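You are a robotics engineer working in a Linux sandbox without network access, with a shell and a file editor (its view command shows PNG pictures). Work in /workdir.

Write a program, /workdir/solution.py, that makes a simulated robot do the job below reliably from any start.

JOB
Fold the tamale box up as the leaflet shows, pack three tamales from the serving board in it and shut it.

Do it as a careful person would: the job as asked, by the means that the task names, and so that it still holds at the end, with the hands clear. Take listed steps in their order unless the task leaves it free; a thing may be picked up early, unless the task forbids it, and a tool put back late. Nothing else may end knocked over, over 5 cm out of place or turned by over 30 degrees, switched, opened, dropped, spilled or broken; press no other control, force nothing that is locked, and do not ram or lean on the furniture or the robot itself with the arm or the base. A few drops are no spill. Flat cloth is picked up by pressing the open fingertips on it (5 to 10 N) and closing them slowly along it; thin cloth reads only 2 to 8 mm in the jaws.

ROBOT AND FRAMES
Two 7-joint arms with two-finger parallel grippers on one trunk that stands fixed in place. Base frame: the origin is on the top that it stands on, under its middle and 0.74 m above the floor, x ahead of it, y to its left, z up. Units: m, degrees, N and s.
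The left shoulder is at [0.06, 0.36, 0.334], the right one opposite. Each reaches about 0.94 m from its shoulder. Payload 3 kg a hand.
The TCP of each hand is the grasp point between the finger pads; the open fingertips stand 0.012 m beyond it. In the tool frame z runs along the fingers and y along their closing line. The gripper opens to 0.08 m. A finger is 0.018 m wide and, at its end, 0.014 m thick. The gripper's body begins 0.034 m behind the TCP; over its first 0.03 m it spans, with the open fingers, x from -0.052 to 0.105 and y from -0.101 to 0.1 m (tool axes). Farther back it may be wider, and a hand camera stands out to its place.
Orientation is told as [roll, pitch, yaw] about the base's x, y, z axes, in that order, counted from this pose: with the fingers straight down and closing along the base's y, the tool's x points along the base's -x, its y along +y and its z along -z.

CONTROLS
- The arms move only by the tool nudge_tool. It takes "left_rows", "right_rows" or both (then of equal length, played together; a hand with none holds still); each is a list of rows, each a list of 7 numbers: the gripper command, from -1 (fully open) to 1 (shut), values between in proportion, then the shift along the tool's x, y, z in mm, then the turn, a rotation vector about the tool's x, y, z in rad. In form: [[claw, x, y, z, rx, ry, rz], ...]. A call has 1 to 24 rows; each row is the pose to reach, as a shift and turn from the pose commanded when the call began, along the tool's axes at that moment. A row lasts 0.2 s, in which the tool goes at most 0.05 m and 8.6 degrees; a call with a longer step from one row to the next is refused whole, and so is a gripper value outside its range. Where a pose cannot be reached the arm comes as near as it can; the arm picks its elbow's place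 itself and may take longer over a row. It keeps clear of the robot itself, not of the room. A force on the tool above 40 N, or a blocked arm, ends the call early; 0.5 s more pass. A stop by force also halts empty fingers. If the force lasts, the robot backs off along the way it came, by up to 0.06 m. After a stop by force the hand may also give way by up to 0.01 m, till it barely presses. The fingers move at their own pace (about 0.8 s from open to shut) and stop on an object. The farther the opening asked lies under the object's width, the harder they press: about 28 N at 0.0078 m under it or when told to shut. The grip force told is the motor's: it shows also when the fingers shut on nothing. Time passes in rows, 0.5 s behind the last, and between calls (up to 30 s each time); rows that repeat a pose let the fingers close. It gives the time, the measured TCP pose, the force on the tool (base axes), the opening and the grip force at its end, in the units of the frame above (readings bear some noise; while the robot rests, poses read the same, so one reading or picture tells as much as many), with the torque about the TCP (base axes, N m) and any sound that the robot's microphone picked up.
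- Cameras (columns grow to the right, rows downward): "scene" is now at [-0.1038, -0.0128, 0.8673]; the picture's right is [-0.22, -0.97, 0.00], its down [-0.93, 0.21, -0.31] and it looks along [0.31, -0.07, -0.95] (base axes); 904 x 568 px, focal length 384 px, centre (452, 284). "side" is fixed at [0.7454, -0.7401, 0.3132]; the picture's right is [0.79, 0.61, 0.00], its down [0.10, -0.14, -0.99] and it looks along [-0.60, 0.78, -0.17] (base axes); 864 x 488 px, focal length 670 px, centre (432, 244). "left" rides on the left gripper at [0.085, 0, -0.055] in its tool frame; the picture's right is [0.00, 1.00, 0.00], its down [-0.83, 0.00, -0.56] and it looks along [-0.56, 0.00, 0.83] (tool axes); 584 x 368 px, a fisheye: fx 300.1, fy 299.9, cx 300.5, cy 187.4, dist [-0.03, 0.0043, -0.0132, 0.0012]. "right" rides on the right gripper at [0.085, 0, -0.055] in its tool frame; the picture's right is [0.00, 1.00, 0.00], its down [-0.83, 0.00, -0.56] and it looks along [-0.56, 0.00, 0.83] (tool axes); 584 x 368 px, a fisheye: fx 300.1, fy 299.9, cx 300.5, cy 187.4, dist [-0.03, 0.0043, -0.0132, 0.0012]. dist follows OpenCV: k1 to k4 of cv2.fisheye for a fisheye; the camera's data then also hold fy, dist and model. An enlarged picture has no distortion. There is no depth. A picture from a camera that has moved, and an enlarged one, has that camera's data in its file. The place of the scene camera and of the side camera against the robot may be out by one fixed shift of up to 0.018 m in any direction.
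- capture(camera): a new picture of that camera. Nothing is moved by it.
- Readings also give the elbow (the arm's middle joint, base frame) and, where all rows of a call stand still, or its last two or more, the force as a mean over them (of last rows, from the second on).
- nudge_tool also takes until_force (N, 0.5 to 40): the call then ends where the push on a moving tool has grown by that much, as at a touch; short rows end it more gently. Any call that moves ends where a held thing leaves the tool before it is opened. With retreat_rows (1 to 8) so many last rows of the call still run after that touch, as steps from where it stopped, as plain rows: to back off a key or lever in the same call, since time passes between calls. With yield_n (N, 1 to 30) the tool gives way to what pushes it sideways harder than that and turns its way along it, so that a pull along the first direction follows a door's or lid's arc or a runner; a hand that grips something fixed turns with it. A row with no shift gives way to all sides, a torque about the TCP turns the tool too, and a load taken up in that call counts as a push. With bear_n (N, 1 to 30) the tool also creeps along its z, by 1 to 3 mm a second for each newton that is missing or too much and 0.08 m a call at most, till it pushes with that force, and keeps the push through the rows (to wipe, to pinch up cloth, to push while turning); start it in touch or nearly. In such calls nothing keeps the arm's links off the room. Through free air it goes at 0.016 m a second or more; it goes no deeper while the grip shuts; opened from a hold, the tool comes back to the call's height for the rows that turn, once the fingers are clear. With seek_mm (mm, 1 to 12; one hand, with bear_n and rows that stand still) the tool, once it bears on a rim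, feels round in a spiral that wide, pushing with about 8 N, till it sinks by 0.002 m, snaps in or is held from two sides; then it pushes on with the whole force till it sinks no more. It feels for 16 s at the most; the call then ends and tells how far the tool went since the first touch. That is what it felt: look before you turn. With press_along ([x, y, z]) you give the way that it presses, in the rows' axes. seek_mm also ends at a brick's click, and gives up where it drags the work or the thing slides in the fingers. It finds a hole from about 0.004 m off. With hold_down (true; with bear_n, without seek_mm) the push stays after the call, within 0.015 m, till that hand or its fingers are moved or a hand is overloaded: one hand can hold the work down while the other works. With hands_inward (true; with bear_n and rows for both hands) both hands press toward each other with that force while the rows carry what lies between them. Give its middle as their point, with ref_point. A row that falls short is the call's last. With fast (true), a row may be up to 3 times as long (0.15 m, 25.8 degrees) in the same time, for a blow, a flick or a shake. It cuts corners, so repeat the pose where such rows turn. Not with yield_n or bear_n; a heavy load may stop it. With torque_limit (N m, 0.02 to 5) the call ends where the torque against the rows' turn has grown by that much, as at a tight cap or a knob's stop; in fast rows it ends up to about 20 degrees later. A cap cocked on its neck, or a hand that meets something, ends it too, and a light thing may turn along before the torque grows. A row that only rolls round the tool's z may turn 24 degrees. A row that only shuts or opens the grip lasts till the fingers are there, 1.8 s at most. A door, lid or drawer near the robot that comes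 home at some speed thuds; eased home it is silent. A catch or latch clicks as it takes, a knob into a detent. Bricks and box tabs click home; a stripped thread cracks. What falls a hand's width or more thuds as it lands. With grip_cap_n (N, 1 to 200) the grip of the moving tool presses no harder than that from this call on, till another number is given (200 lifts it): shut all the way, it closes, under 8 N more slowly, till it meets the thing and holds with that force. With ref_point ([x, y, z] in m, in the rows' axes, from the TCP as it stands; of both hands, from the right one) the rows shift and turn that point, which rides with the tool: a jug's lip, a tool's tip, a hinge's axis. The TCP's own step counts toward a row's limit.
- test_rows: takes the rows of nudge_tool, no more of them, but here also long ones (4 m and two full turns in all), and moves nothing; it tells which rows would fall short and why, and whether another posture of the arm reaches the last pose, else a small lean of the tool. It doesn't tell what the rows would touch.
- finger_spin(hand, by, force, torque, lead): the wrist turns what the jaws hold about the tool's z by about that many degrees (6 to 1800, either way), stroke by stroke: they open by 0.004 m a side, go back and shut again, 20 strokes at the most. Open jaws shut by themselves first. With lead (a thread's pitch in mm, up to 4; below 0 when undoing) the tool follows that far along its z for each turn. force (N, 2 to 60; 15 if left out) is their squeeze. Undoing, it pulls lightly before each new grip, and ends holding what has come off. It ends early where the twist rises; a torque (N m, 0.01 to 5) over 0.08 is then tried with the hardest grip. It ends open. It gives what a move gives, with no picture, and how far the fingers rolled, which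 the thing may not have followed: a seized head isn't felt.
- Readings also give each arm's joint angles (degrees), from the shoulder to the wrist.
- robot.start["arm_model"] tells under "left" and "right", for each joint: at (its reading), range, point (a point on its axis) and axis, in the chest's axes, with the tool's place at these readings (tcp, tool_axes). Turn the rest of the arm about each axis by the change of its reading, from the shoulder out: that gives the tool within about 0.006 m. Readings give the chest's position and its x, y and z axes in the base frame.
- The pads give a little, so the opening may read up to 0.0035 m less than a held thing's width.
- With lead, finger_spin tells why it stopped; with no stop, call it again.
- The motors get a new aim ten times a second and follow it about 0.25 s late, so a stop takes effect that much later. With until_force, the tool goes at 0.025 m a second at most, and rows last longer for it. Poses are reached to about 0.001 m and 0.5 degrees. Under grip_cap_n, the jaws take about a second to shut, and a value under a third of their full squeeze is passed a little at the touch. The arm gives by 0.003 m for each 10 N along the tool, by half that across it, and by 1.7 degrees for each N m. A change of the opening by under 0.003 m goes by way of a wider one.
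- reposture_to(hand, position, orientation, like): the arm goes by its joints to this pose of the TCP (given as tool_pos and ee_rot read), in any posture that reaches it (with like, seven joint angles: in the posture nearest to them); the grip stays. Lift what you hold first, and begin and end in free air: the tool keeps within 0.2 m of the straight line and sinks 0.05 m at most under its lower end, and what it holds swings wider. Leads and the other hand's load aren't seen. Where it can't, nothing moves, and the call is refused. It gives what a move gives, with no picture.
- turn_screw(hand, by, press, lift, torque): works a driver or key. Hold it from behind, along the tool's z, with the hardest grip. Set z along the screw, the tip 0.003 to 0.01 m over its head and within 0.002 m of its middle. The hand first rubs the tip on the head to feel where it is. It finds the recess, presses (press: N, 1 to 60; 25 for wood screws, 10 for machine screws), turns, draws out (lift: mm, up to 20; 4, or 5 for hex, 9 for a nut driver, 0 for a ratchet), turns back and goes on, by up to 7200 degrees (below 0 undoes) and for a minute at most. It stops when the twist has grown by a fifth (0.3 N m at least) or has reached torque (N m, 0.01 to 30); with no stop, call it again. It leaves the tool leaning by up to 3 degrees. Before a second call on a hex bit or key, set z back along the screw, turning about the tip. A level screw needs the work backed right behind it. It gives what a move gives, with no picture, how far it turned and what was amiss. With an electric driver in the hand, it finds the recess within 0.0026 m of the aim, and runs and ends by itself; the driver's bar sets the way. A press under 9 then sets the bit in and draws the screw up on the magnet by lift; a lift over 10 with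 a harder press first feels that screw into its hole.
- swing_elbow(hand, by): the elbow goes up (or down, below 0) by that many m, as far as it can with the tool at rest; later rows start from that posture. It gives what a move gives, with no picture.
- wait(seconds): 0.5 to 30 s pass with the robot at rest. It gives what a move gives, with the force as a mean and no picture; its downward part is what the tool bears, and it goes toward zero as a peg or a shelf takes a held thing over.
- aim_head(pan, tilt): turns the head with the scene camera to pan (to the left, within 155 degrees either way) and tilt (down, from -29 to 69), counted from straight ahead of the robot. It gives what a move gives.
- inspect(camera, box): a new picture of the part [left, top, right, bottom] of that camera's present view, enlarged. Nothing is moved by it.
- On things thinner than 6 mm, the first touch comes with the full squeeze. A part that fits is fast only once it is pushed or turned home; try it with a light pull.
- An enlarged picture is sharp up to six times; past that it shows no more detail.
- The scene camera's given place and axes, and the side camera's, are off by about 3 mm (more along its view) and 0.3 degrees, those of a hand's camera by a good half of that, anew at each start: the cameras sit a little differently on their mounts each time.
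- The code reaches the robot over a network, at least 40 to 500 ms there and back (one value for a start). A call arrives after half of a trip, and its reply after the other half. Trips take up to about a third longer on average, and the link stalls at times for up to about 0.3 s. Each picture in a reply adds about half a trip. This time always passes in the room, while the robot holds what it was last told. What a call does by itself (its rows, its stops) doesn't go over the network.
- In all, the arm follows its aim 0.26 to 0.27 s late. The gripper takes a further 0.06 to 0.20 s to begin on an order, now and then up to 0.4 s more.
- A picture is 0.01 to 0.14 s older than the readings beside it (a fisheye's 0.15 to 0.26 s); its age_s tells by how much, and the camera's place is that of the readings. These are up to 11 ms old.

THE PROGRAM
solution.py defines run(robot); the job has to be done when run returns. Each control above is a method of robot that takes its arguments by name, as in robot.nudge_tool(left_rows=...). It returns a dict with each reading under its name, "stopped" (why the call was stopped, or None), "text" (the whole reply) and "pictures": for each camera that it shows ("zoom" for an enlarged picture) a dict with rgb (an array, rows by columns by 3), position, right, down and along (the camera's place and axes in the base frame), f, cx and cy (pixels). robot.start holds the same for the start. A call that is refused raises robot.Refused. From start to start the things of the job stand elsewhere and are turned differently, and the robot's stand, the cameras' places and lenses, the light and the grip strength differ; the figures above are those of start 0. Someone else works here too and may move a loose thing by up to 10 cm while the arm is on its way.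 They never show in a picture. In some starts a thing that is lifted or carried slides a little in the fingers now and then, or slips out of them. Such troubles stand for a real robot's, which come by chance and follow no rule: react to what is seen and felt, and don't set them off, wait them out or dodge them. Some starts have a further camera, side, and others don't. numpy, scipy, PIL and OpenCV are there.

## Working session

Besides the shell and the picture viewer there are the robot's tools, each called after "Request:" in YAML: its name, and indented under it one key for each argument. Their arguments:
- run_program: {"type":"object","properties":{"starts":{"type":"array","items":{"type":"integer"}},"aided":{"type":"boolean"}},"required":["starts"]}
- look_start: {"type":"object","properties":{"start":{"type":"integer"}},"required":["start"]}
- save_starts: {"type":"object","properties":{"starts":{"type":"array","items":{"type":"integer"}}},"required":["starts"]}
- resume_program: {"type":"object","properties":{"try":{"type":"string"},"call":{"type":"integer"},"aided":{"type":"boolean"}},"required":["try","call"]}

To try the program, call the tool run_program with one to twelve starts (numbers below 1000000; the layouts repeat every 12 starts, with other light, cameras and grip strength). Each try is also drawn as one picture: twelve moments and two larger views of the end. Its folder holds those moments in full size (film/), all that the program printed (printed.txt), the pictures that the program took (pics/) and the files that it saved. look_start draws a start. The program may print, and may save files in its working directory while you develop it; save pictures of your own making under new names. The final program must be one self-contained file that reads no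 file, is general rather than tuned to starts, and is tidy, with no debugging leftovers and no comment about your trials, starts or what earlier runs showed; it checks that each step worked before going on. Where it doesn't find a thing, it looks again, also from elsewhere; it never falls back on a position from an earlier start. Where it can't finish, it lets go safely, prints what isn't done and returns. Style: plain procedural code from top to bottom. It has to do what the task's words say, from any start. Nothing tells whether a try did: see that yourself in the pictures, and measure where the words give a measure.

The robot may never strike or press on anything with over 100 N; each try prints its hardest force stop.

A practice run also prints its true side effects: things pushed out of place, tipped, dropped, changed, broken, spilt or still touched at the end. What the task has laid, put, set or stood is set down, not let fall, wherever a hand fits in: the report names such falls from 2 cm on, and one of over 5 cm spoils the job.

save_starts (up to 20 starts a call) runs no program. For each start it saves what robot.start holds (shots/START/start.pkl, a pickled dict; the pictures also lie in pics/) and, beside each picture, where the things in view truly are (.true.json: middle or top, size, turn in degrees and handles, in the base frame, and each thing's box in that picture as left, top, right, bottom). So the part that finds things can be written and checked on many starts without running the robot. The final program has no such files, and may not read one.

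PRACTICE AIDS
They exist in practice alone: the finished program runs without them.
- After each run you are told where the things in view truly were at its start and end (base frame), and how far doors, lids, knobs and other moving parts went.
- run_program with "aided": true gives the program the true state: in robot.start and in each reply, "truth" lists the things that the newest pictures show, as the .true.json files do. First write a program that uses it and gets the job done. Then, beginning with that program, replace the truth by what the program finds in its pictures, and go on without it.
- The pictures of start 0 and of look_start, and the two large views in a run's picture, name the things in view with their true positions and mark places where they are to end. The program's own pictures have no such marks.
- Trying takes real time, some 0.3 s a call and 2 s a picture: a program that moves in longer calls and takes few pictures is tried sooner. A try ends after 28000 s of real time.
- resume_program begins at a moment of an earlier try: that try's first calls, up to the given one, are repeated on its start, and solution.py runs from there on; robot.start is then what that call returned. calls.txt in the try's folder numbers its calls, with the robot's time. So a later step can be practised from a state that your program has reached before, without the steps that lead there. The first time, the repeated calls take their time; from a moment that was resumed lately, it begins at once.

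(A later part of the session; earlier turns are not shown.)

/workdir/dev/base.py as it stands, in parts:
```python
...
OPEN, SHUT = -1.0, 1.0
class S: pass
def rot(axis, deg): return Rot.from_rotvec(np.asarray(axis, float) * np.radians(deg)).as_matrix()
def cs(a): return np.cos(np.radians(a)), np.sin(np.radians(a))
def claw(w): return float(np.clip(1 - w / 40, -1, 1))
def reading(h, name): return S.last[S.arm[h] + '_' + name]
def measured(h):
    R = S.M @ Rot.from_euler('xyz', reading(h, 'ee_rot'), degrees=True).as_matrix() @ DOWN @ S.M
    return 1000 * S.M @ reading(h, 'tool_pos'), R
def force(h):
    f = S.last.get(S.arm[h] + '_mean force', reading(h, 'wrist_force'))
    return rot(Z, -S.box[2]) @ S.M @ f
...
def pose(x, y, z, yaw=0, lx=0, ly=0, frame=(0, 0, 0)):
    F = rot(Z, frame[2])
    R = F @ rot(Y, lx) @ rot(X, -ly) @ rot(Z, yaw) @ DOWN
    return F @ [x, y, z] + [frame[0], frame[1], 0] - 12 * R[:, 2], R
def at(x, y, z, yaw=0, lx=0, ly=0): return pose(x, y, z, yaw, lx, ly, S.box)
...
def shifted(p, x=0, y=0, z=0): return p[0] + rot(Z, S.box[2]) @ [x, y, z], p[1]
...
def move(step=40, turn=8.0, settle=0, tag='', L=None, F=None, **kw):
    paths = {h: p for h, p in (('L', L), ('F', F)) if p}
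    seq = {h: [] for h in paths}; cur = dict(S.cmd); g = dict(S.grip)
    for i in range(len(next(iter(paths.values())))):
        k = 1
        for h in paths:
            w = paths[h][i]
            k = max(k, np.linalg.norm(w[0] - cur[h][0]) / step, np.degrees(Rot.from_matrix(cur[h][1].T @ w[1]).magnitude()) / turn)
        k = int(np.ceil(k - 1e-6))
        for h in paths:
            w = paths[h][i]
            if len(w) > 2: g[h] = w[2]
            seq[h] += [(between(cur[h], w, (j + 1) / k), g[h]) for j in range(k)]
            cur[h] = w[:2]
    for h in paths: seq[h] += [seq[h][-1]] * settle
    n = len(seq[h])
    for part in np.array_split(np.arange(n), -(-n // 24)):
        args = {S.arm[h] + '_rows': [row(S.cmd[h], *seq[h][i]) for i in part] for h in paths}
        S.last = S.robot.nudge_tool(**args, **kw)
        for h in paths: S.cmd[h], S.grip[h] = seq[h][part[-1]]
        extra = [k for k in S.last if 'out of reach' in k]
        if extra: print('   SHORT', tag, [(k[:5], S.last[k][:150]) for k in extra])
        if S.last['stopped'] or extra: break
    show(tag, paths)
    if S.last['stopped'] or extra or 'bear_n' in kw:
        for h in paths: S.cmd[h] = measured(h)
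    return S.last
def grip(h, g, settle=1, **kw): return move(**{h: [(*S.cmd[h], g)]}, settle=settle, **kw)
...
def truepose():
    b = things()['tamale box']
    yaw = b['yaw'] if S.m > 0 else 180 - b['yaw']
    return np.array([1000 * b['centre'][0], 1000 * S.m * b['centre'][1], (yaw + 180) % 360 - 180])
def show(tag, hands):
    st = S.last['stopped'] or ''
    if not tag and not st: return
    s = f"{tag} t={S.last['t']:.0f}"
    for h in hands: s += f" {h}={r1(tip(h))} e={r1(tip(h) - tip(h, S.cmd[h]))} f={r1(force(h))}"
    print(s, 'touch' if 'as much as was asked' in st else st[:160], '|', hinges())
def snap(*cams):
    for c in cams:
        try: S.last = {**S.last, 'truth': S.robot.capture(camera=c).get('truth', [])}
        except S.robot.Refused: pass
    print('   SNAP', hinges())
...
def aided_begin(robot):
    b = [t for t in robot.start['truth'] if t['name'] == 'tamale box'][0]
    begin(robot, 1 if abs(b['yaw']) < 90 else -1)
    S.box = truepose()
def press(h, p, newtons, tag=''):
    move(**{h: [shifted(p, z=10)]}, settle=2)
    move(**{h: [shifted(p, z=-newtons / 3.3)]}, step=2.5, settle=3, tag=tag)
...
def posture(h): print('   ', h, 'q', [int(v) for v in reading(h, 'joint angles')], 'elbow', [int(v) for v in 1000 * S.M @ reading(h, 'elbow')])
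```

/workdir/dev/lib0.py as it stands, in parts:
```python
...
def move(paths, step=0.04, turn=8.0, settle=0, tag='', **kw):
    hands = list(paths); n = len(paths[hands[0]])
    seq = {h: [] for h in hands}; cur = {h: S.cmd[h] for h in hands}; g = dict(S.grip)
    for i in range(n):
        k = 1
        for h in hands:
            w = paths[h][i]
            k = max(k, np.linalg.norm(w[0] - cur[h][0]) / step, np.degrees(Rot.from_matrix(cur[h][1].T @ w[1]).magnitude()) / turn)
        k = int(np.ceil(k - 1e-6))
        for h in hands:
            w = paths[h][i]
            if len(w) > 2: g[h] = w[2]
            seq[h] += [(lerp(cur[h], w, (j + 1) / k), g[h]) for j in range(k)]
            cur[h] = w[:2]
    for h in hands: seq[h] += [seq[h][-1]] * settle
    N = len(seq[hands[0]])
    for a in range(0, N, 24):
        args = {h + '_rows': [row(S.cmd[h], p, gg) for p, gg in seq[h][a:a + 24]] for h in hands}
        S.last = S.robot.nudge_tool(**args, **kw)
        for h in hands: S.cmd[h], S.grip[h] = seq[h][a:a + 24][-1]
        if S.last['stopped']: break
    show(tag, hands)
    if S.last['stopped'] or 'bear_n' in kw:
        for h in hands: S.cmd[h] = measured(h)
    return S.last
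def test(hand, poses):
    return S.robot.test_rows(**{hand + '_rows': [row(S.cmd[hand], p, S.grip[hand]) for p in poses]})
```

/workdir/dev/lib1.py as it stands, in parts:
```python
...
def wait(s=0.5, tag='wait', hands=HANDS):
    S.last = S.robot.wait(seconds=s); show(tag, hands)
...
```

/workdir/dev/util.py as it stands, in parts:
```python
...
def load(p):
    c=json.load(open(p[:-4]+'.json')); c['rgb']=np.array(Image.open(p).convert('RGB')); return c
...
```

```bash
cd /workdir; cat > dev/ops.py <<'EOF'
def locate():
    S.last = S.robot.wait(seconds=0.5); S.box = truepose()
def lift(h, dz=60):
    move(**{h: [shifted(S.cmd[h], z=dz)]}, step=25)
PARK = {'L': pose(170, 130, 230, -90), 'F': pose(300, -130, 200, 0)}
def place(goal, twist=True):
    for k in range(8):
        d = np.array(goal) - S.box
        if twist and abs(d[2]) > 2.5 and np.hypot(*d[:2]) < 25:
            spots = {'L': (-108, 25, -90), 'F': (108, -45, 0)}
            b = S.box + d * [1, 1, 1.2]
            move(**{h: [(*at(x, y, 70, w), claw(10))] for h, (x, y, w) in spots.items()})
            move(**{h: [at(x, y, 12, w)] for h, (x, y, w) in spots.items()}, settle=2)
            move(**{h: [at(x, y, 0, w)] for h, (x, y, w) in spots.items()}, step=2.5, settle=2)
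            move(**{h: [pose(x, y, 0, w, frame=b)] for h, (x, y, w) in spots.items()}, step=8, turn=4, settle=2, tag='twist')
            move(**{h: [shifted(S.cmd[h], z=70)] for h in spots}, step=25)
            move(L=[PARK['L']], F=[shifted(S.cmd['F'], x=20, y=-60, z=60)])
        elif np.hypot(*d[:2]) > 5:
            move(F=[(*at(10, 0, 75), OPEN)], L=[pose(100, 140, 230, -90)] if False else None)
            press('F', at(10, 0, 3), 8)
            n = np.hypot(*d[:2]); v = d[:2] / n * (n / 0.85 + 3)
            move(F=[(S.cmd['F'][0] + [*v, 0], S.cmd['F'][1])], step=10, settle=2, tag='drag')
            lift('F', 70)
        else: return
        locate()
def side(h, s, y0, y1, yaw, half, push, final=150):
    go = lambda path, **kw: move(**{h: path}, **kw)
    x = 138.5 + half
    go([(*at(s * (x + 6), y0, 70, yaw), SHUT), at(s * (x + 6), y0, 8, yaw)], settle=3)
    go([at(s * (x + 6), y0, -0.6, yaw)], step=2.5, settle=2, tag='down')
    x -= push / 4
    go([at(s * x, y0, -0.6, yaw)], step=2, settle=3, tag='push')
    for k in range(3):
        miss = push - s * force(h)[0]
        if miss < 1.5: break
        x -= min(miss / 3, 3)
        go([at(s * x, y0, -0.6, yaw)], step=2, settle=3, tag='push')
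    def edge(a, y):
        c, n = cs(a)
        return at(s * (x + 4 * n - 52 * (1 - c)), y, -0.6 + 48 * n, yaw)
    go([edge(a, y0) for a in np.arange(2.5, 31, 2.5)], settle=2, tag='arc30')
    def face(a, r):
        c, n = cs(a)
        return at(s * (86.5 + r * c + 1.5 * n + half - 1), y1, 1.5 + r * n - 1.5 * c - 1, yaw)
    go([edge(40, (y0 + y1) / 2), at(s * (114 + half), y1, 30, yaw), face(90, 26)], step=5, settle=2, tag='90')
    go([face(a, 24) for a in range(105, final + 1, 15)], step=3, settle=3, tag='over')
    go([face(a, 24) for a in (120, 90)] + [at(s * (100 + half), y1, 30, yaw), at(s * (105 + half), y1, 75, yaw)], step=10, settle=1, tag='back')
EOF
cat > dev/e16.py <<'EOF'
def run(robot):
    aided_begin(robot)
    move(L=[(*pose(400, 330, 280), SHUT)], F=[pose(300, -100, 220)])
    place([130, 90, -8], False)
    move(F=[PARK['F']]); move(L=[pose(300, 200, 250, -60), PARK['L']])
    place([130, 90, 0])
    move(F=[PARK['F']])
    move(L=[(*at(-98, 30, 60, -90), claw(44))], settle=1)
    press('L', at(-98, 30, 3, -90), 27, tag='hold'); posture('L')
    side('F', 1, 20, -40, 0, 9, 15)
    lift('L', 120); locate(); snap('side')
EOF
cat dev/base.py dev/ops.py dev/e16.py > solution.py
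```

```text
(no output)
```

Request:
run_program:
  starts: [0]
  aided: true

```text
start 0: the program ran to its end; ended at 141 s after 88 calls; force stops 1, the hardest at 40 N; side effects: tamale box right side is still touched; picture: runs/020_start0/film.png
truly, at the start (base frame, m): tamale box middle [0.153, 0.098, 0.002], turned -8.0 degrees; tamale middle [0.072, -0.195, 0.022], turned 5.0 degrees; tamale box inside top [0.153, 0.1, 0.003], turned -8.0 degrees; tamale middle [0.154, -0.195, 0.022], turned 0.0 degrees; tamale middle [0.236, -0.195, 0.022], turned -5.0 degrees; tamale box right side middle [0.265, 0.083, 0.002], turned to -0.0 degrees (shut 90.0, open 0.0); tamale box right back ear middle [0.278, 0.182, 0.002], turned to 0.0 degrees (shut 90.0, open 0.0)
truly, at the end (base frame, m): tamale box middle [0.128, 0.094, 0.002], turned -9.0 degrees; tamale middle [0.072, -0.195, 0.022], turned 5.0 degrees; tamale box inside top [0.128, 0.095, 0.003], turned -9.0 degrees; tamale middle [0.154, -0.195, 0.022], turned 0.0 degrees; tamale middle [0.236, -0.195, 0.022], turned -5.0 degrees; tamale box right side middle [0.24, 0.076, 0.002], turned to -0.0 degrees (shut 90.0, open 0.0); tamale box right back ear middle [0.255, 0.175, 0.002], turned to 0.1 degrees (shut 90.0, open 0.0); tamale box right front ear middle [0.224, -0.022, 0.002], turned to 0.0 degrees (shut 90.0, open 0.0); tamale box back wall middle [0.143, 0.193, 0.002], turned to -0.0 degrees (shut 90.0, open 0.0); tamale box right lid wing middle [0.259, 0.275, 0.002], turned to 0.0 degrees (shut 90.0, open 0.0); tamale box front wall middle [0.112, -0.006, 0.002], turned to 0.0 degrees (shut 90.0, open 0.0); tamale box wall top middle [0.108, -0.035, 0.002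], turned to 0.0 degrees (shut 90.0, open 0.0); tamale box lid middle [0.158, 0.288, 0.002], turned to 0.0 degrees (shut 90.0, open 0.0); tamale box inner wall middle [0.103, -0.064, 0.002], turned to 0.0 degrees (shut 90.0, open 0.0); tamale box left side middle [0.016, 0.111, 0.002], turned to 0.1 degrees (shut 90.0, open 0.0); tamale box left back ear middle [0.031, 0.21, 0.002], turned to 0.1 degrees (shut 90.0, open 0.0)
truly, parts that move: tamale box right side turns from 90 (shut) to 0 (open) degrees: -0 at the start, -0 to 0.1 on the way, -0 at the end; tamale box right back ear turns from 90 (shut) to 0 (open) degrees: 0 at the start, 0 to 0.1 on the way, 0.1 at the end; tamale box right front ear turns from 90 (shut) to 0 (open) degrees: -0 at the start, -0 to -0 on the way, 0 at the end; tamale box inner wall turns from 90 (shut) to 0 (open) degrees: -0 at the start, -0 to -0 on the way, 0 at the end; tamale box wall top turns from 90 (shut) to 0 (open) degrees: -0 at the start, -0 to -0 on the way, 0 at the end; tamale box front wall turns from 90 (shut) to 0 (open) degrees: -0 at the start, -0 to -0 on the way, 0 at the end; tamale box right lid wing turns from 90 (shut) to 0 (open) degrees: 0 at the start, 0 to 0 on the way, 0 at the end; tamale box lid flap turns from 90 (shut) to 0 (open) degrees: 0 at the start, 0 to 0 on the way, 0 at the end
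joint 2, 4 at its end (1 is at the shoulder); short by 0.025 m and 1.0 degrees)')]
   SHORT  [('left ', 'row 4 (row 4: joint 2, 4 at its end (1 is at the shoulder); short by 0.004 m and 0.0 degrees)')]
   SHORT twist [('left ', 'row 2 (row 2: joint 2, 4 at its end (1 is at the shoulder); short by 0.009 m and 0.0 degrees)')]
twist t=109 L=[-10.1 31.0 176.7] e=[55.5 15.3 95.6] f=[-0.6 -0.4 -0.2] F=[130.8 -109.2 180.6] e=[9.0 -43.0 94.1] f=[-0.7 -0.0 0.6]  | box=[132.0 93.0 -9.0]
   SHORT  [('left ', 'row 2 (row 2: joint 2, 4 at its end (1 is at the shoulder); short by 0.023 m and 1.0 degrees)')]
   SHORT  [('left ', 'row 1 (row 1: joint 2, 4 at its end (1 is at the shoulder); short by 0.029 m and 1.0 degrees)')]
   SHORT hold [('left ', 'row 4 (row 4: joint 2, 4 at its end (1 is at the shoulder); short by 0.005 m and 0.0 degrees)')]
hold t=120 L=[-3.0 35.2 182.4] e=[22.5 -0.6 45.8] f=[0.3 -0.4 0.3]  | box=[132.0 93.0 -9.0]
    L q [15, -98, 73, 173, 73, 101, -71] elbow [-266, 367, 305]
down t=125 F=[154.1 19.3 0.3] e=[0.6 -0.7 0.9] f=[-0.0 -1.2 3.1]  | box=[132.0 93.0 -9.0]
push t=128 F=[144.8 20.5 0.4] e=[1.1 0.5 1.0] f=[2.3 0.5 2.9]  | box=[129.0 94.0 -9.0]
push t=130 F=[144.0 20.5 0.3] e=[3.3 0.5 0.9] f=[2.7 -0.3 3.6]  | box=[128.0 94.0 -9.0]
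   SHORT push [('right', 'row 2 (row 2: the arm would meet the other arm; short by 0.003 m and 0.0 degrees)')]
push t=131 F=[143.9 20.6 0.3] e=[6.1 0.6 0.9] f=[2.1 -0.6 3.2]  | box=[128.0 94.0 -9.0]
   SHORT push [('right', 'row 2 (row 2: the arm would meet the other arm; short by 0.003 m and 0.0 degrees)')]
push t=132 F=[143.9 20.6 0.3] e=[9.1 0.6 0.9] f=[2.4 -0.5 3.1]  | box=[128.0 94.0 -9.0]
   SHORT arc30 [('right', 'row 1 (row 1: the arm would meet the other arm; short by 0.008 m and 0.0 degrees)')]
arc30 t=133 F=[143.8 20.5 0.3] e=[14.0 0.5 -23.1] f=[2.5 -0.1 4.0]  | box=[128.0 94.0 -9.0]
   SHORT 90 [('right', 'row 1 (row 1: the arm would meet the other arm; short by 0.004 m and 0.0 degrees)')]
90 t=134 F=[143.8 20.5 0.3] e=[19.5 43.4 -29.8] f=[1.6 -0.4 3.2]  | box=[128.0 94.0 -9.0]
   SHORT over [('right', 'row 2 (row 2: the arm would meet the other arm; short by 0.006 m and 0.0 degrees)')]
over t=136 F=[143.8 20.5 0.3] e=[39.1 43.8 -17.2] f=[1.3 -0.3 3.7]  | box=[128.0 94.0 -9.0]
   SHORT back [('right', 'row 1 (row 1: the arm would meet the other arm; short by 0.01 m and 0.0 degrees)')]
back t=137 F=[143.8 20.5 0.3] e=[29.8 60.5 -74.7] f=[2.8 -0.1 3.5]  | box=[128.0 94.0 -9.0]
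   SNAP box=[128.0 94.0 -9.0]
```

```bash
cd /workdir; python3 - <<'EOF'
import pickle, numpy as np
for i in range(12):
    s=pickle.load(open(f'shots/{i}/start.pkl','rb')); p=s['pictures']
    print(i,np.round(p['scene']['position'],3),p['scene']['f'],p['scene']['rgb'].shape[:2],'side',np.round(p['side']['position'],2) if 'side' in p else None, round(p['left']['f']),p['left']['rgb'].shape[:2], np.round(s['arm_model']['left']['point'][0],3))
EOF
cat > dev/kin.py <<'EOF'
"""offline arm model in the canonical frame (mm). L = left arm, F = right arm (family B)"""
import numpy as np, pickle
from scipy.spatial.transform import Rotation as Rot
from scipy.optimize import least_squares
exec(open('/workdir/dev/base.py').read())
AM = pickle.load(open('/workdir/shots/0/start.pkl', 'rb'))['arm_model']
ARM = {'L': AM['left'], 'F': AM['right']}
LO, HI = np.array(ARM['L']['range']).T
def rodr(a, t):
    K = np.array([[0, -a[2], a[1]], [a[2], 0, -a[0]], [-a[1], a[0], 0]]); return np.eye(3) + np.sin(t) * K + (1 - np.cos(t)) * K @ K
def fk(h, q):
    m = ARM[h]; R = np.eye(3); t = np.zeros(3); P = []; A = []
    for i in range(7):
        p = np.array(m['point'][i]) * 1000 + [0, 0, 334]; a = np.array(m['axis'][i]); a = a / np.linalg.norm(a)
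        P.append(R @ p + t); A.append(R @ a)
        Ri = rodr(a, np.radians(q[i] - m['at'][i]))
        t = t + R @ (p - Ri @ p); R = R @ Ri
    return R @ (np.array(m['tcp']) * 1000 + [0, 0, 334]) + t, R @ np.array(m['tool_axes']).T, np.array(P), np.array(A)
def jac(h, q):
    p, R, P, A = fk(h, q)
    return p, R, np.vstack([np.cross(A, p - P).T / 1000, A.T])
def ik(h, goal, q, n=40):
    q = np.array(q, float)
    for k in range(n):
        p, R, J = jac(h, q)
        e = np.r_[(goal[0] - p) / 1000, Rot.from_matrix(goal[1] @ R.T).as_rotvec()]
        if np.linalg.norm(e) < 1e-4: return q
        d = J.T @ np.linalg.solve(J @ J.T + 1e-5 * np.eye(6), e)
        q += np.degrees(d * min(1, 0.4 / np.abs(d).max()))
    return None
def manifold(h, goal, q0, step=4, n=150):
    """self-motion curve through the solution nearest q0"""
    q = ik(h, goal, q0, 200); out = []
    if q is None: return out
    for sgn in (1, -1):
        c = q.copy(); prev = None; part = []
        for k in range(n):
            v = np.linalg.svd(jac(h, c)[2])[2][-1]
            v = v * (np.sign(v[2]) * sgn if prev is None else np.sign(v @ prev)); prev = v
            c = ik(h, goal, c + step * v)
            if c is None or np.abs(c[[0, 2, 4]]).max() > 175: break
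            part.append(c)
        out = part[::-1] + [q] + out if sgn < 0 else part
    return out
def margin(q): return np.minimum(q - LO, HI - q).min()
def box_pts(lo, hi, s=9):
    g = np.stack(np.meshgrid(*[np.linspace(a, b, max(2, int((b - a) / s) + 1)) for a, b in zip(lo, hi)]), -1).reshape(-1, 3)
    return g[((g == lo) | (g == hi)).any(1)]
def hand_pts(w=0):
    parts = [box_pts([-22, -100, -60], [22, 100, -34]), box_pts([-28, -100, -100], [28, 100, -60]), box_pts([-52, -14, -78], [-22, 14, -44]),
             box_pts([-11, -12, -22], [11, 12, 0]) @ rot(Y, -34).T + [85, 0, -55], np.linspace([25, 0, -85], [85, 0, -60], 8)]
    for s in (1, -1): parts += [box_pts([-9, w / 2, -8], [9, w / 2 + 14, 12], 5) * [1, s, 1], box_pts([-10, w / 2, -34], [10, w / 2 + 25, -22], 6) * [1, s, 1]]
    return np.vstack(parts)
def spheres(h, q):
    p, R, P, A = fk(h, q); out = []
    def cap(a, b, r): out.extend([np.r_[x, r] for x in np.linspace(a, b, max(2, int(np.linalg.norm(b - a) / 25)))])
    u = (P[2] - P[1]) / np.linalg.norm(P[2] - P[1]); f = A[4] * np.sign(A[4] @ (P[4] - P[3]))
    cap(P[0] - [0, 0, 330], P[0], 60); cap(P[1] - 60 * A[1], P[1] + 60 * A[1], 60); cap(P[1], P[2] - 70 * u, 60)
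    cap(P[3] - 55 * A[3], P[3] + 55 * A[3], 58); cap(P[4] - 310 * f, P[4] - 210 * f, 58)
    side = -A[5] if h == 'L' else -A[5]
    cap(P[4] - 200 * f + 70 * side, P[4] - 60 * f + 80 * side, 28); cap(P[4] + 70 * side, P[4] - 10 * side, 50)
    z = R[:, 2]; cap(p - 260 * z, p - 140 * z, 44)
    return np.array(out)
POLE = np.array([np.r_[x, 13] for x in np.linspace([0, 0, 0], [-120, -10, 850], 40)])
def dist(a, b): return (np.linalg.norm(a[:, None, :3] - b[None, :, :3], axis=2) - a[:, None, 3] - b[None, :, 3]).min()
def body(h, q, w=0):
    p, R = fk(h, q)[:2]; H = hand_pts(w) @ R.T + p
    return np.vstack([spheres(h, q), np.c_[H, np.zeros(len(H))]])
def leaflet(b, foot=315):
    ok = (b[:, 2] - b[:, 3] < 265) & (b[:, 1] + b[:, 3] > -20)
    return (((foot + 0.5 * b[ok, 2] - b[ok, 0]) / 1.118) - b[ok, 3]).min()
NOM = {'L': [40, 0, 0, 150, 0, 30, 40], 'F': [40, 0, 0, 150, 0, 30, 40]}
def scan(h, goal, q0=None, every=6):
    for q in manifold(h, goal, q0 or NOM[h])[::every]:
        if margin(q) > 0:
            P = fk(h, q)[2]; b = body(h, q)
            print(np.round(q).astype(int), 'm %.0f' % margin(q), 'E', np.round(P[3]).astype(int), 'W', np.round(P[4]).astype(int), 'pole %.0f leaf %.0f' % (dist(b, POLE), leaflet(b)))
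EOF
cat > /tmp/a.py <<'EOF'
exec(open('/workdir/dev/kin.py').read())
p,R,P,A=fk('L',[-2,-29,127,164,98,22,-59]); print(p,P[3])
for g in (pose(20,120,0,-90),pose(20,120,70,-90),pose(100,120,10,-90)):
    print(g[0]); scan('L',g,[-2,-29,127,164,98,22,-59],4); print('  other'); scan('L',g,[100,-29,-127,164,-98,22,59],4)
EOF
python3 /tmp/a.py
```

```text
0 [-0.104 -0.013  0.867] 383.8 (568, 904) side [ 0.75 -0.74  0.31] 300 (368, 584) [0.06 0.36 0.  ]
1 [-0.1    0.012  0.87 ] 378.3 (568, 904) side [ 0.31 -1.31  0.55] 300 (368, 584) [0.06 0.36 0.  ]
2 [-0.103  0.006  0.867] 346.8 (568, 904) side [ 0.46 -1.23  0.59] 300 (368, 584) [0.06 0.36 0.  ]
3 [-0.098  0.001  0.87 ] 351.9 (568, 904) side [ 0.43 -1.65  0.79] 300 (368, 584) [0.06 0.36 0.  ]
4 [-0.096 -0.005  0.872] 424.5 (568, 904) side [ 0.48 -0.84  0.44] 300 (368, 584) [0.06 0.36 0.  ]
5 [-0.099  0.021  0.872] 367.2 (568, 904) side [ 0.44 -1.31  0.59] 300 (368, 584) [0.06 0.36 0.  ]
6 [-0.09  -0.011  0.877] 410.3 (568, 904) side [-0.49  0.53  0.49] 300 (368, 584) [0.06 0.36 0.  ]
7 [-0.099 -0.01   0.87 ] 352.5 (568, 904) side [ 0.43 -0.92  0.41] 300 (368, 584) [0.06 0.36 0.  ]
8 [-0.086  0.019  0.882] 409.2 (568, 904) side [ 0.2  -0.91  0.38] 300 (368, 584) [0.06 0.36 0.  ]
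9 [-0.096  0.015  0.873] 408.5 (568, 904) side [ 0.43 -1.02  0.44] 300 (368, 584) [0.06 0.36 0.  ]
10 [-0.103  0.01   0.867] 404.5 (568, 904) side [ 0.85 -0.66  0.33] 300 (368, 584) [0.06 0.36 0.  ]
11 [-0.1   -0.006  0.869] 457.0 (568, 904) side [ 0.93 -0.52  0.39] 300 (368, 584) [0.06 0.36 0.  ]
[18.29915964 93.1307138  23.76836876] [-134.19996108  287.33639654  586.31992199]
[ 20. 120.  12.]
[ 45 -91 122 172 122  87 -38] m 2 E [-212  533  284] W [-34 190 219] pole 57 leaf 170
[ 39 -82 119 171 117  78 -42] m 3 E [-232  505  339] W [-39 185 219] pole 57 leaf 170
[ 34 -72 117 170 114  68 -47] m 4 E [-241  471  395] W [-44 181 219] pole 57 leaf 170
[ 28 -62 117 169 111  58 -50] m 5 E [-237  433  448] W [-48 176 219] pole 57 leaf 170
[ 21 -53 117 168 108  48 -54] m 6 E [-222  392  496] W [-51 172 219] pole 57 leaf 170
[ 14 -43 120 167 106  38 -58] m 7 E [-197  351  535] W [-54 167 219] pole 57 leaf 170
[  6 -35 125 166 105  29 -61] m 8 E [-167  314  564] W [-57 163 219] pole 57 leaf 170
[ -4 -29 132 165 105  22 -64] m 9 E [-137  283  583] W [-59 158 219] pole 51 leaf 170
[-15 -25 141 165 105  16 -68] m 9 E [-110  259  594] W [-61 153 219] pole 45 leaf 170
[-26 -22 150 164 106  11 -71] m 10 E [-87 241 600] W [-63 149 219] pole 38 leaf 170
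[-38 -20 160 163 108   7 -75] m 4 E [-67 225 603] W [-65 143 219] pole 31 leaf 170
  other
[ 153  -93 -123  172 -123   89   56] m 2 E [370 442 273] W [ 93 170 219] pole 57 leaf 8
[ 158  -84 -119  171 -118   80   60] m 3 E [383 410 327] W [ 97 163 219] pole 57 leaf 11
[ 20. 120.  82.]
  other
[100. 120.  22.]
[ 29 -95 121 173 122  91 -55] m 1 E [-246  449  265] W [ 28 171 229] pole 55 leaf 128
[ 23 -86 118 172 117  82 -59] m 2 E [-261  419  320] W [ 24 165 229] pole 46 leaf 128
[ 18 -76 115 171 113  72 -63] m 3 E [-263  387  377] W [ 21 159 229] pole 39 leaf 128
[ 13 -66 114 170 110  62 -67] m 4 E [-251  354  433] W [ 19 154 229] pole 33 leaf 128
[  7 -56 114 169 107  52 -70] m 5 E [-227  321  484] W [ 17 150 229] pole 27 leaf 128
[  1 -46 116 169 104  42 -73] m 5 E [-193  290  528] W [ 16 145 229] pole 22 leaf 128
[ -6 -37 119 168 103  32 -76] m 6 E [-152  263  563] W [ 14 141 229] pole 18 leaf 128
[-16 -29 125 167 102  24 -79] m 7 E [-111  242  586] W [ 14 136 229] pole 15 leaf 128
[-26 -24 133 167 101  18 -82] m 7 E [-75 227 600] W [ 13 133 229] pole 12 leaf 128
[-37 -20 143 166 101  12 -84] m 8 E [-46 216 607] W [ 12 129 229] pole 9 leaf 128
[-49 -18 153 165 102   8 -87] m 9 E [-23 209 611] W [ 12 125 229] pole 8 leaf 128
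[-60 -17 163 165 103   5 -89] m 1 E [ -3 202 613] W [ 12 122 229] pole 6 leaf 128
  other
[ 157  -50 -115  169 -105   46   53] m 5 E [332 392 512] W [171 173 229] pole 81 leaf 128
[ 151  -60 -114  170 -108   56   50] m 4 E [351 432 464] W [168 176 229] pole 81 leaf 128
[ 146  -70 -114  170 -111   66   47] m 4 E [358 469 411] W [164 180 229] pole 81 leaf 92
[ 141  -80 -116  171 -114   76   43] m 3 E [353 503 354] W [160 184 229] pole 81 leaf 33
[ 136  -89 -119  172 -119   86   39] m 2 E [336 530 297] W [155 189 229] pole 81 leaf 25
[ 130  -98 -123  173 -124   95   34] m 1 E [309 551 244] W [149 193 229] pole 81 leaf 27
```

```bash
cd /workdir; cat > dev/ops.py <<'EOF'
def locate():
    S.last = S.robot.wait(seconds=0.5); S.box = truepose()
def lift(h, dz=60):
    move(**{h: [shifted(S.cmd[h], z=dz)]}, step=25)
PARK = {'L': pose(380, 250, 260, -90), 'F': pose(330, -170, 230, 45)}
def drag(goal, h='F', yaw=0):
    for k in range(5):
        d = np.array(goal) - S.box[:2]; n = np.hypot(*d)
        if n < 6: return
        move(**{h: [(*at(0, 0, 75, yaw), OPEN)]})
        press(h, at(0, 0, 3, yaw), 8)
        move(**{h: [(S.cmd[h][0] + [*(d / n * (n / 0.85 + 3)), 0], S.cmd[h][1])]}, step=10, settle=2, tag='drag')
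        lift(h, 75); locate()
def half(yaw):
    c, n = np.abs(cs(yaw)); return 9 * c + 14 * n
def side(h, s, y0, y1, yaw0, yaw1, lean, push, final=150):
    go = lambda path, **kw: move(**{h: path}, **kw)
    x = 138.5 + half(yaw0)
    go([(*at(s * (x + 6), y0, 70, yaw0), SHUT), at(s * (x + 6), y0, 8, yaw0)], settle=3)
    go([at(s * (x + 6), y0, -0.6, yaw0)], step=2.5, settle=2)
    x -= push / 4
    go([at(s * x, y0, -0.6, yaw0)], step=2, settle=3, tag='push')
    for k in range(3):
        miss = push - s * force(h)[0]
        if miss < 1.5: break
        x -= min(miss / 3, 3)
        go([at(s * x, y0, -0.6, yaw0)], step=2, settle=3, tag='push')
    def edge(a):
        c, n = cs(a)
        return at(s * (x + 4 * n - 52 * (1 - c)), y0, -0.6 + 48 * n, yaw0)
    go([edge(a) for a in np.arange(2.5, 41, 2.5)], settle=2, tag='arc40')
    def face(a, r, t=1):
        c, n = cs(a); yaw = yaw0 + (yaw1 - yaw0) * t
        return at(s * (86.5 + r * c + 1.5 * n + half(yaw) - 1), y0 + (y1 - y0) * t, 1.5 + r * n - 1.5 * c - 1 + 0.12 * lean * t, yaw, s * lean * t)
    go([at(s * (112 + half(yaw0)), y0, 30, yaw0), face(80, 30, 0.3), face(90, 27, 0.7), face(100, 26)], step=5, settle=2, tag='100')
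    go([face(a, 25) for a in (115, 130, 140, final)], step=3, settle=3, tag='over')
    go([face(a, 25) for a in (120, 90)] + [at(s * 112, y1, 30, yaw1, s * lean), at(s * 118, y1, 75, yaw1)], step=10, settle=1, tag='back')
EOF
cat > dev/e17.py <<'EOF'
def run(robot):
    aided_begin(robot)
    move(L=[(*PARK['L'], SHUT)], F=[PARK['F']])
    drag([168, 95])
    move(F=[(*at(-75, 5, 60, 15), OPEN)], settle=1)
    press('F', at(-75, 5, 3, 15), 27, tag='hold'); posture('F')
    move(L=[at(170, 25, 200, 0)])
    side('L', 1, 20, 35, 0, 0, 25, 15)
    move(L=[at(170, 25, 200, 0), PARK['L']]); lift('F', 75); locate()
    drag([228, 95]); move(F=[at(-60, 0, 120, 45), at(-130, 10, 120, 90)])
    move(L=[at(100, 20, 200, -180), (*at(52, 10, 70, -180), OPEN)], settle=1)
    press('L', at(52, 10, 3, -180), 27, tag='hold'); posture('L')
    side('F', -1, 15, 0, 90, 10, 0, 9)
    snap('side')
EOF
cat dev/base.py dev/ops.py dev/e17.py > solution.py
```

```text
(no output)
```

Request:
run_program:
  starts: [0]
  aided: true

```text
start 0: the program ran to its end; ended at 154 s after 69 calls; force stops 1, the hardest at 40 N; side effects: none; picture: runs/021_start0/film.png
truly, at the start (base frame, m): tamale box middle [0.153, 0.098, 0.002], turned -8.0 degrees; tamale middle [0.072, -0.195, 0.022], turned 5.0 degrees; tamale box inside top [0.153, 0.1, 0.003], turned -8.0 degrees; tamale middle [0.154, -0.195, 0.022], turned 0.0 degrees; tamale middle [0.236, -0.195, 0.022], turned -5.0 degrees; tamale box right side middle [0.265, 0.083, 0.002], turned to -0.0 degrees (shut 90.0, open 0.0); tamale box right back ear middle [0.278, 0.182, 0.002], turned to 0.0 degrees (shut 90.0, open 0.0)
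truly, at the end (base frame, m): tamale box middle [0.151, 0.1, 0.002], turned -8.0 degrees; tamale middle [0.072, -0.195, 0.022], turned 5.0 degrees; tamale box inside top [0.152, 0.101, 0.003], turned -8.0 degrees; tamale middle [0.154, -0.195, 0.022], turned 0.0 degrees; tamale middle [0.236, -0.195, 0.022], turned -5.0 degrees; tamale box left side middle [0.039, 0.115, 0.002], turned to 0.0 degrees (shut 90.0, open 0.0); tamale box left back ear middle [0.053, 0.214, 0.002], turned to 0.1 degrees (shut 90.0, open 0.0); tamale box right side middle [0.263, 0.084, 0.002], turned to 0.1 degrees (shut 90.0, open 0.0); tamale box left front ear middle [0.026, 0.016, 0.002], turned to 0.0 degrees (shut 90.0, open 0.0); tamale box back wall middle [0.165, 0.2, 0.002], turned to 0.0 degrees (shut 90.0, open 0.0); tamale box right back ear middle [0.277, 0.183, 0.002], turned to 0.0 degrees (shut 90.0, open 0.0); tamale box front wall middle [0.137, 0.0, 0.002], turned to 0.0 degrees (shut 90.0, open 0.0); tamale box right front ear middle [0.249, -0.015, 0.002], turned to 0.0 degrees (shut 90.0, open 0.0); tamale box wall top middle [0.133, -0.03, 0.002], turned to 0.0 degrees (shut 90.0, open 0.0); tamale box inner wall middle [0.129, -0.059, 0.002], turned to 0.0 degrees (shut 90.0, open 0.0); tamale box left lid wing middle [0.078, 0.311, 0.002], turned to 0.0 degrees (shut 90.0, open 0.0)
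truly, parts that move: tamale box right side turns from 90 (shut) to 0 (open) degrees: -0 at the start, -0 to 0.1 on the way, 0.1 at the end; tamale box right back ear turns from 90 (shut) to 0 (open) degrees: 0 at the start, 0 to 0 on the way, 0 at the end; tamale box right lid wing turns from 90 (shut) to 0 (open) degrees: 0 at the start, 0 to 0.1 on the way, 0 at the end; tamale box right front ear turns from 90 (shut) to 0 (open) degrees: -0 at the start, -0 to -0 on the way, 0 at the end; tamale box inner wall turns from 90 (shut) to 0 (open) degrees: -0 at the start, -0 to -0 on the way, 0 at the end; tamale box lid turns from 90 (shut) to 0 (open) degrees: 0 at the start, 0 to 0 on the way, -0 at the end; tamale box wall top turns from 90 (shut) to 0 (open) degrees: -0 at the start, -0 to -0 on the way, 0 at the end; tamale box back wall turns from 90 (shut) to 0 (open) degrees: -0 at the start, -0 to 0.1 on the way, 0 at the end
51.0 100.0 -8.0]
drag t=118 F=[93.5 8.0 8.4] e=[0.0 1.0 7.8] f=[0.1 0.2 -0.2]  | box=[151.0 100.0 -8.0]
   SHORT  [('left ', "row 17 (row 17: the arm would meet the robot's body; short by 0.011 m and 0.0 degrees)")]
   SHORT  [('left ', "row 1 (row 1: the arm would meet the robot's body; short by 0.033 m and 0.0 degrees)")]
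   SHORT hold [('left ', 'row 2 (row 2: the arm would meet the other arm; short by 0.006 m and 0.0 degrees)')]
hold t=132 L=[54.7 11.0 81.1] e=[1.5 0.5 46.8] f=[0.1 -0.2 0.6]  | box=[151.0 100.0 -8.0]
    L q [-60, 14, 106, 171, -47, 19, -95] elbow [157, 370, 647]
   SHORT  [('right', "row 2 (row 2: the arm would meet the robot's body; short by 0.009 m and 0.0 degrees)")]
   SHORT  [('right', "row 8 (row 8: the arm would meet the robot's body; short by 0.005 m and 0.0 degrees)")]
   SHORT push [('right', "row 3 (row 3: the arm would meet the robot's body; short by 0.003 m and 0.0 degrees)")]
push t=139 F=[-154.7 15.1 67.9] e=[-2.3 0.2 35.3] f=[-0.2 0.3 -1.3]  | box=[151.0 100.0 -8.0]
   SHORT push [('right', "row 3 (row 3: the arm would meet the robot's body; short by 0.004 m and 0.0 degrees)")]
push t=140 F=[-153.8 14.7 66.0] e=[-3.1 -0.4 35.3] f=[-0.1 0.5 0.6]  | box=[151.0 100.0 -8.0]
   SHORT push [('right', "row 2 (row 2: the arm would meet the robot's body; short by 0.004 m and 0.0 degrees)")]
push t=142 F=[-153.8 14.7 66.0] e=[-5.3 -0.2 37.2] f=[-0.4 -0.9 0.8]  | box=[151.0 100.0 -8.0]
   SHORT push [('right', "row 4 (row 4: the arm would meet the robot's body; short by 0.004 m and 0.0 degrees)")]
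push t=143 F=[-152.7 14.8 61.7] e=[-5.8 -0.0 32.9] f=[0.6 -0.0 0.6]  | box=[151.0 100.0 -8.0]
   SHORT arc40 [('right', "row 1 (row 1: the arm would meet the robot's body; short by 0.031 m and 0.0 degrees)")]
arc40 t=144 F=[-152.7 14.9 61.7] e=[-20.8 -0.1 31.4] f=[0.2 0.0 -0.4]  | box=[151.0 100.0 -8.0]
   SHORT 100 [('right', "row 20 (row 20: the arm would meet the robot's body; short by 0.001 m and 3.0 degrees)")]
100 t=150 F=[-94.8 0.7 27.5] e=[-1.0 0.7 1.1] f=[-0.6 0.6 -0.1]  | box=[151.0 100.0 -8.0]
   SHORT over [('right', "row 2 (row 2: the arm would meet the robot's body; short by 0.006 m and 2.0 degrees)")]
over t=152 F=[-94.7 0.7 27.4] e=[-18.8 0.7 13.1] f=[0.2 -0.9 0.0]  | box=[151.0 100.0 -8.0]
   SHORT back [('right', 'row 2 (row 2: the arm would meet the other arm; short by 0.005 m and 2.0 degrees)')]
back t=153 F=[-90.7 0.7 25.5] e=[27.3 0.7 -49.5] f=[0.7 -0.6 0.4]  | box=[151.0 100.0 -8.0]
   SNAP box=[151.0 100.0 -8.0]
```

```bash
cd /workdir; head -22 runs/021_start0/printed.txt | cut -c1-260
```

```text
drag t=15 F=[20.6 0.6 3.2] e=[-0.3 1.8 2.6] f=[-2.8 -1.2 9.2]  | box=[166.0 97.0 -7.0]
hold t=24 F=[-74.7 5.5 3.1] e=[0.3 0.5 8.3] f=[0.9 -8.1 22.3]  | box=[166.0 97.0 -7.0]
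    F q [65, 28, 15, 138, -29, 15, 99] elbow [129, -147, 572]
 t=32 L=[152.9 20.7 0.7] e=[-0.6 0.7 1.3] f=[-0.2 -0.4 0.3] stopped in row 5 (left hand): the force on the tool passed its limit at 40 N (the readings are from after the stop); the commanded pose is now the measured one | box=[166.0 97.0 -7.0]
push t=34 L=[143.7 19.8 0.3] e=[-0.1 -0.2 0.9] f=[1.0 0.4 3.5]  | box=[161.0 98.0 -8.0]
push t=36 L=[142.2 20.1 0.6] e=[1.4 0.1 1.2] f=[2.9 0.3 2.8]  | box=[160.0 98.0 -8.0]
push t=38 L=[138.9 20.6 0.4] e=[1.1 0.6 1.0] f=[3.5 0.1 3.3]  | box=[157.0 99.0 -8.0]
push t=40 L=[135.8 19.9 0.6] e=[1.0 -0.1 1.2] f=[5.3 1.0 5.8]  | box=[153.0 99.0 -8.0]
arc40 t=44 L=[124.9 20.1 29.8] e=[-0.2 0.1 -0.5] f=[-0.3 -0.5 0.3]  | box=[151.0 100.0 -8.0]
100 t=48 L=[91.7 35.3 30.1] e=[0.3 0.3 0.8] f=[-0.2 0.3 0.1]  | box=[151.0 100.0 -8.0]
over t=51 L=[74.4 35.4 17.7] e=[0.8 0.4 0.4] f=[-0.0 0.3 0.1]  | box=[151.0 100.0 -8.0]
back t=55 L=[117.6 35.0 74.5] e=[-0.4 0.0 -0.5] f=[0.3 1.1 -0.3]  | box=[151.0 100.0 -8.0]
drag t=71 F=[93.8 8.0 9.5] e=[0.3 1.0 8.9] f=[-0.3 0.3 -0.2]  | box=[151.0 100.0 -8.0]
drag t=82 F=[94.0 7.6 9.8] e=[0.5 0.6 9.2] f=[0.2 -0.2 0.0]  | box=[151.0 100.0 -8.0]
drag t=94 F=[93.6 8.1 9.9] e=[0.1 1.1 9.3] f=[0.1 0.1 0.1]  | box=[151.0 100.0 -8.0]
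drag t=106 F=[94.4 8.0 9.3] e=[0.9 1.0 8.7] f=[0.1 0.2 -0.0]  | box=[151.0 100.0 -8.0]
drag t=118 F=[93.5 8.0 8.4] e=[0.0 1.0 7.8] f=[0.1 0.2 -0.2]  | box=[151.0 100.0 -8.0]
   SHORT  [('left ', "row 17 (row 17: the arm would meet the robot's body; short by 0.011 m and 0.0 degrees)")]
   SHORT  [('left ', "row 1 (row 1: the arm would meet the robot's body; short by 0.033 m and 0.0 degrees)")]
   SHORT hold [('left ', 'row 2 (row 2: the arm would meet the other arm; short by 0.006 m and 0.0 degrees)')]
hold t=132 L=[54.7 11.0 81.1] e=[1.5 0.5 46.8] f=[0.1 -0.2 0.6]  | box=[151.0 100.0 -8.0]
    L q [-60, 14, 106, 171, -47, 19, -95] elbow [157, 370, 647]
```

```bash
cd /workdir; python3 - <<'EOF'
s=open('dev/base.py').read()
s=s.replace("""    if S.last['stopped'] or extra or 'bear_n' in kw:
        for h in paths: S.cmd[h] = measured(h)
""","""    if S.last['stopped']:
        for h in 'LF': S.cmd[h] = measured(h)
    elif extra or 'bear_n' in kw:
        for h in paths: S.cmd[h] = measured(h)
    if extra or (S.last['stopped'] and 'until_force' not in kw):
        for h in 'LF': posture(h)
        S.fails = getattr(S, 'fails', 0) + 1
        if S.fails > getattr(S, 'allow', 0): raise Abort()
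""")
s=s.replace("class S: pass","class S: pass\nclass Abort(Exception): pass")
s+='''def run(robot):
    try: main(robot)
    except Abort: snap('side'); print('ABORTED')
'''
open('dev/base.py','w').write(s)
s=open('dev/ops.py').read()
s=s.replace("at(s * (x + 6), y0, 8, yaw0)], settle=3)\n    go([at(s * (x + 6), y0, -0.6, yaw0)], step=2.5, settle=2)","at(s * (x + 6), y0, 12, yaw0)], settle=1)\n    go([at(s * (x + 6), y0, 3.5, yaw0)], step=3, settle=2)\n    go([at(s * (x + 6), y0, -0.6, yaw0)], step=0.6, settle=1, tag='down')")
open('dev/ops.py','w').write(s)
EOF
sed -i 's/def run(robot)/def main(robot)/' dev/e17.py; cat dev/base.py dev/ops.py dev/e17.py > solution.py
```

```text
(no output)
```

Request:
run_program:
  starts: [0]
  aided: true

```text
start 0: the program ran to its end; ended at 68 s after 29 calls; force stops 1, the hardest at 40 N; side effects: tamale box is still touched; picture: runs/022_start0/film.png
truly, at the start (base frame, m): tamale box middle [0.153, 0.098, 0.002], turned -8.0 degrees; tamale middle [0.072, -0.195, 0.022], turned 5.0 degrees; tamale box inside top [0.153, 0.1, 0.003], turned -8.0 degrees; tamale middle [0.154, -0.195, 0.022], turned 0.0 degrees; tamale middle [0.236, -0.195, 0.022], turned -5.0 degrees; tamale box right side middle [0.265, 0.083, 0.002], turned to -0.0 degrees (shut 90.0, open 0.0); tamale box right back ear middle [0.278, 0.182, 0.002], turned to 0.0 degrees (shut 90.0, open 0.0)
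truly, at the end (base frame, m): tamale box middle [0.196, 0.099, 0.002], turned -5.0 degrees; tamale middle [0.072, -0.195, 0.022], turned 5.0 degrees; tamale box inside top [0.196, 0.1, 0.003], turned -5.0 degrees; tamale middle [0.154, -0.195, 0.022], turned 0.0 degrees; tamale middle [0.236, -0.195, 0.022], turned -5.0 degrees; tamale box right side middle [0.291, 0.09, 0.027], turned to 70.4 degrees (shut 90.0, open 0.0); tamale box front wall middle [0.186, -0.002, 0.002], turned to 0.0 degrees (shut 90.0, open 0.0); tamale box back wall middle [0.205, 0.199, 0.002], turned to 0.0 degrees (shut 90.0, open 0.0); tamale box right front ear middle [0.282, -0.01, 0.027], turned to 0.0 degrees (shut 90.0, open 0.0); tamale box right back ear middle [0.3, 0.19, 0.027], turned to 0.1 degrees (shut 90.0, open 0.0); tamale box wall top middle [0.184, -0.031, 0.002], turned to 0.0 degrees (shut 90.0, open 0.0); tamale box left side middle [0.083, 0.109, 0.002], turned to 0.2 degrees (shut 90.0, open 0.0); tamale box inner wall middle [0.181, -0.061, 0.002], turned to 0.0 degrees (shut 90.0, open 0.0); tamale box left front ear middle [0.074, 0.01, 0.002], turned to 0.2 degrees (shut 90.0, open 0.0); tamale box left back ear middle [0.092, 0.209, 0.002], turned to 0.2 degrees (shut 90.0, open 0.0); tamale box lid middle [0.214, 0.294, 0.002], turned to -0.0 degrees (shut 90.0, open 0.0)
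truly, parts that move: tamale box right side turns from 90 (shut) to 0 (open) degrees: -0 at the start, -0 to 130.6 on the way, 70.4 at the end; tamale box right back ear turns from 90 (shut) to 0 (open) degrees: 0 at the start, 0 to 0.1 on the way, 0.1 at the end; tamale box right lid wing turns from 90 (shut) to 0 (open) degrees: 0 at the start, 0 to 0 on the way, 0 at the end; tamale box right front ear turns from 90 (shut) to 0 (open) degrees: -0 at the start, -0 to -0 on the way, 0 at the end; tamale box inner wall turns from 90 (shut) to 0 (open) degrees: -0 at the start, -0 to -0 on the way, 0 at the end; tamale box lid turns from 90 (shut) to 0 (open) degrees: 0 at the start, -0.1 to 0 on the way, -0 at the end; tamale box wall top turns from 90 (shut) to 0 (open) degrees: -0 at the start, -0 to -0 on the way, 0 at the end; tamale box back wall turns from 90 (shut) to 0 (open) degrees: -0 at the start, -0 to 0.1 on the way, 0 at the end
drag t=12 F=[20.4 0.3 3.2] e=[-0.6 1.5 2.6] f=[-2.7 -0.3 8.4]  | box=[167.0 97.0 -7.0]
hold t=22 F=[-74.4 5.8 2.9] e=[0.6 0.8 8.1] f=[1.6 -4.8 21.9]  | box=[167.0 97.0 -7.0]
    F q [65, 28, 15, 138, -29, 15, 99] elbow [131, -151, 572]
down t=31 L=[154.0 20.2 0.4] e=[0.5 0.2 1.0] f=[-0.5 -0.2 2.9]  | box=[167.0 97.0 -7.0]
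push t=34 L=[146.8 20.6 0.9] e=[3.0 0.6 1.5] f=[8.3 0.9 -0.3]  | box=[166.0 97.0 -7.0]
push t=36 L=[145.8 21.2 0.4] e=[4.3 1.2 1.0] f=[12.0 1.1 0.3]  | box=[165.0 98.0 -7.0]
push t=37 L=[145.3 21.1 0.3] e=[4.8 1.1 0.9] f=[13.9 2.1 -0.4]  | box=[164.0 98.0 -7.0]
arc40 t=42 L=[134.7 20.2 32.1] e=[3.7 0.2 1.8] f=[10.2 0.8 3.2]  | Fs=38 box=[164.0 98.0 -8.0]
100 t=45 L=[91.9 35.5 30.0] e=[0.5 0.5 0.7] f=[4.2 -0.7 -0.2]  | Fs=91 box=[164.0 100.0 -7.0]
over t=48 L=[74.9 35.4 19.2] e=[1.3 0.4 1.9] f=[1.5 -0.2 5.0]  | Fs=131 box=[164.0 100.0 -7.0]
back t=53 L=[118.3 35.1 74.6] e=[0.3 0.1 -0.4] f=[0.8 0.6 -0.7]  | Fs=71 box=[164.0 100.0 -7.0]
drag t=67 F=[55.9 2.8 3.4] e=[-21.3 -1.7 2.8] f=[-0.3 0.7 0.4] stopped in row 8 (right hand): the force on the tool passed its limit at 40 N (the readings are from after the stop); the commanded pose is now the measured one | Fs=70 box=[196.0 99.0 -5.0]
    L q [-93, 71, 118, 155, -56, 84, -25] elbow [110, 647, 472]
    F q [53, 29, 13, 137, -23, 15, 94] elbow [177, -169, 570]
   SNAP Fs=70 box=[196.0 99.0 -5.0]
ABORTED
```

```bash
cd /workdir; python3 - <<'EOF'
s=open('dev/base.py').read()
s=s.replace("""    if not tag and not st: return
""","""    if getattr(S, 'verbose', 0):
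        for h in hands: print(f"   {h} {[int(v) for v in measured(h)[0]]} q", [int(v) for v in reading(h, 'joint angles')])
    if not tag and not st: return
""")
open('dev/base.py','w').write(s)
EOF
cat > dev/e18.py <<'EOF'
def main(robot):
    aided_begin(robot); S.verbose = 1
    move(L=[(*PARK['L'], SHUT)], F=[PARK['F']])
    for p in (pose(335, 100, 200), pose(320, 100, 70), pose(320, 100, 10), pose(260, 110, 30), pose(240, 110, 15, 0, 25), pose(285, 115, 75), pose(335, 100, 200), PARK['L']):
        move(L=[p])
    r = S.last = robot.swing_elbow(hand='left', by=0.4); posture('L'); print(r['t'], r['text'][-200:] if 0 else '')
    move(L=[pose(420, 200, 200, -60)])
    r = S.last = robot.reposture_to(hand='left', position=[0.42, 0.2, 0.212], orientation=[0, 0, -60], like=[24, 0, 0, 140, 0, 45, -36]); posture('L'); print(r['t'], r['stopped'])
    S.cmd['L'] = measured('L')
    for p in (pose(335, 60, 120), pose(320, 100, 10), pose(260, 110, 30), pose(240, 110, 15, 0, 25), pose(260, 90, 65, 0, 20), pose(330, 60, 120), pose(420, 200, 200, -60)):
        move(L=[p])
EOF
cat dev/base.py dev/ops.py dev/e18.py > solution.py
```

```text
(no output)
```

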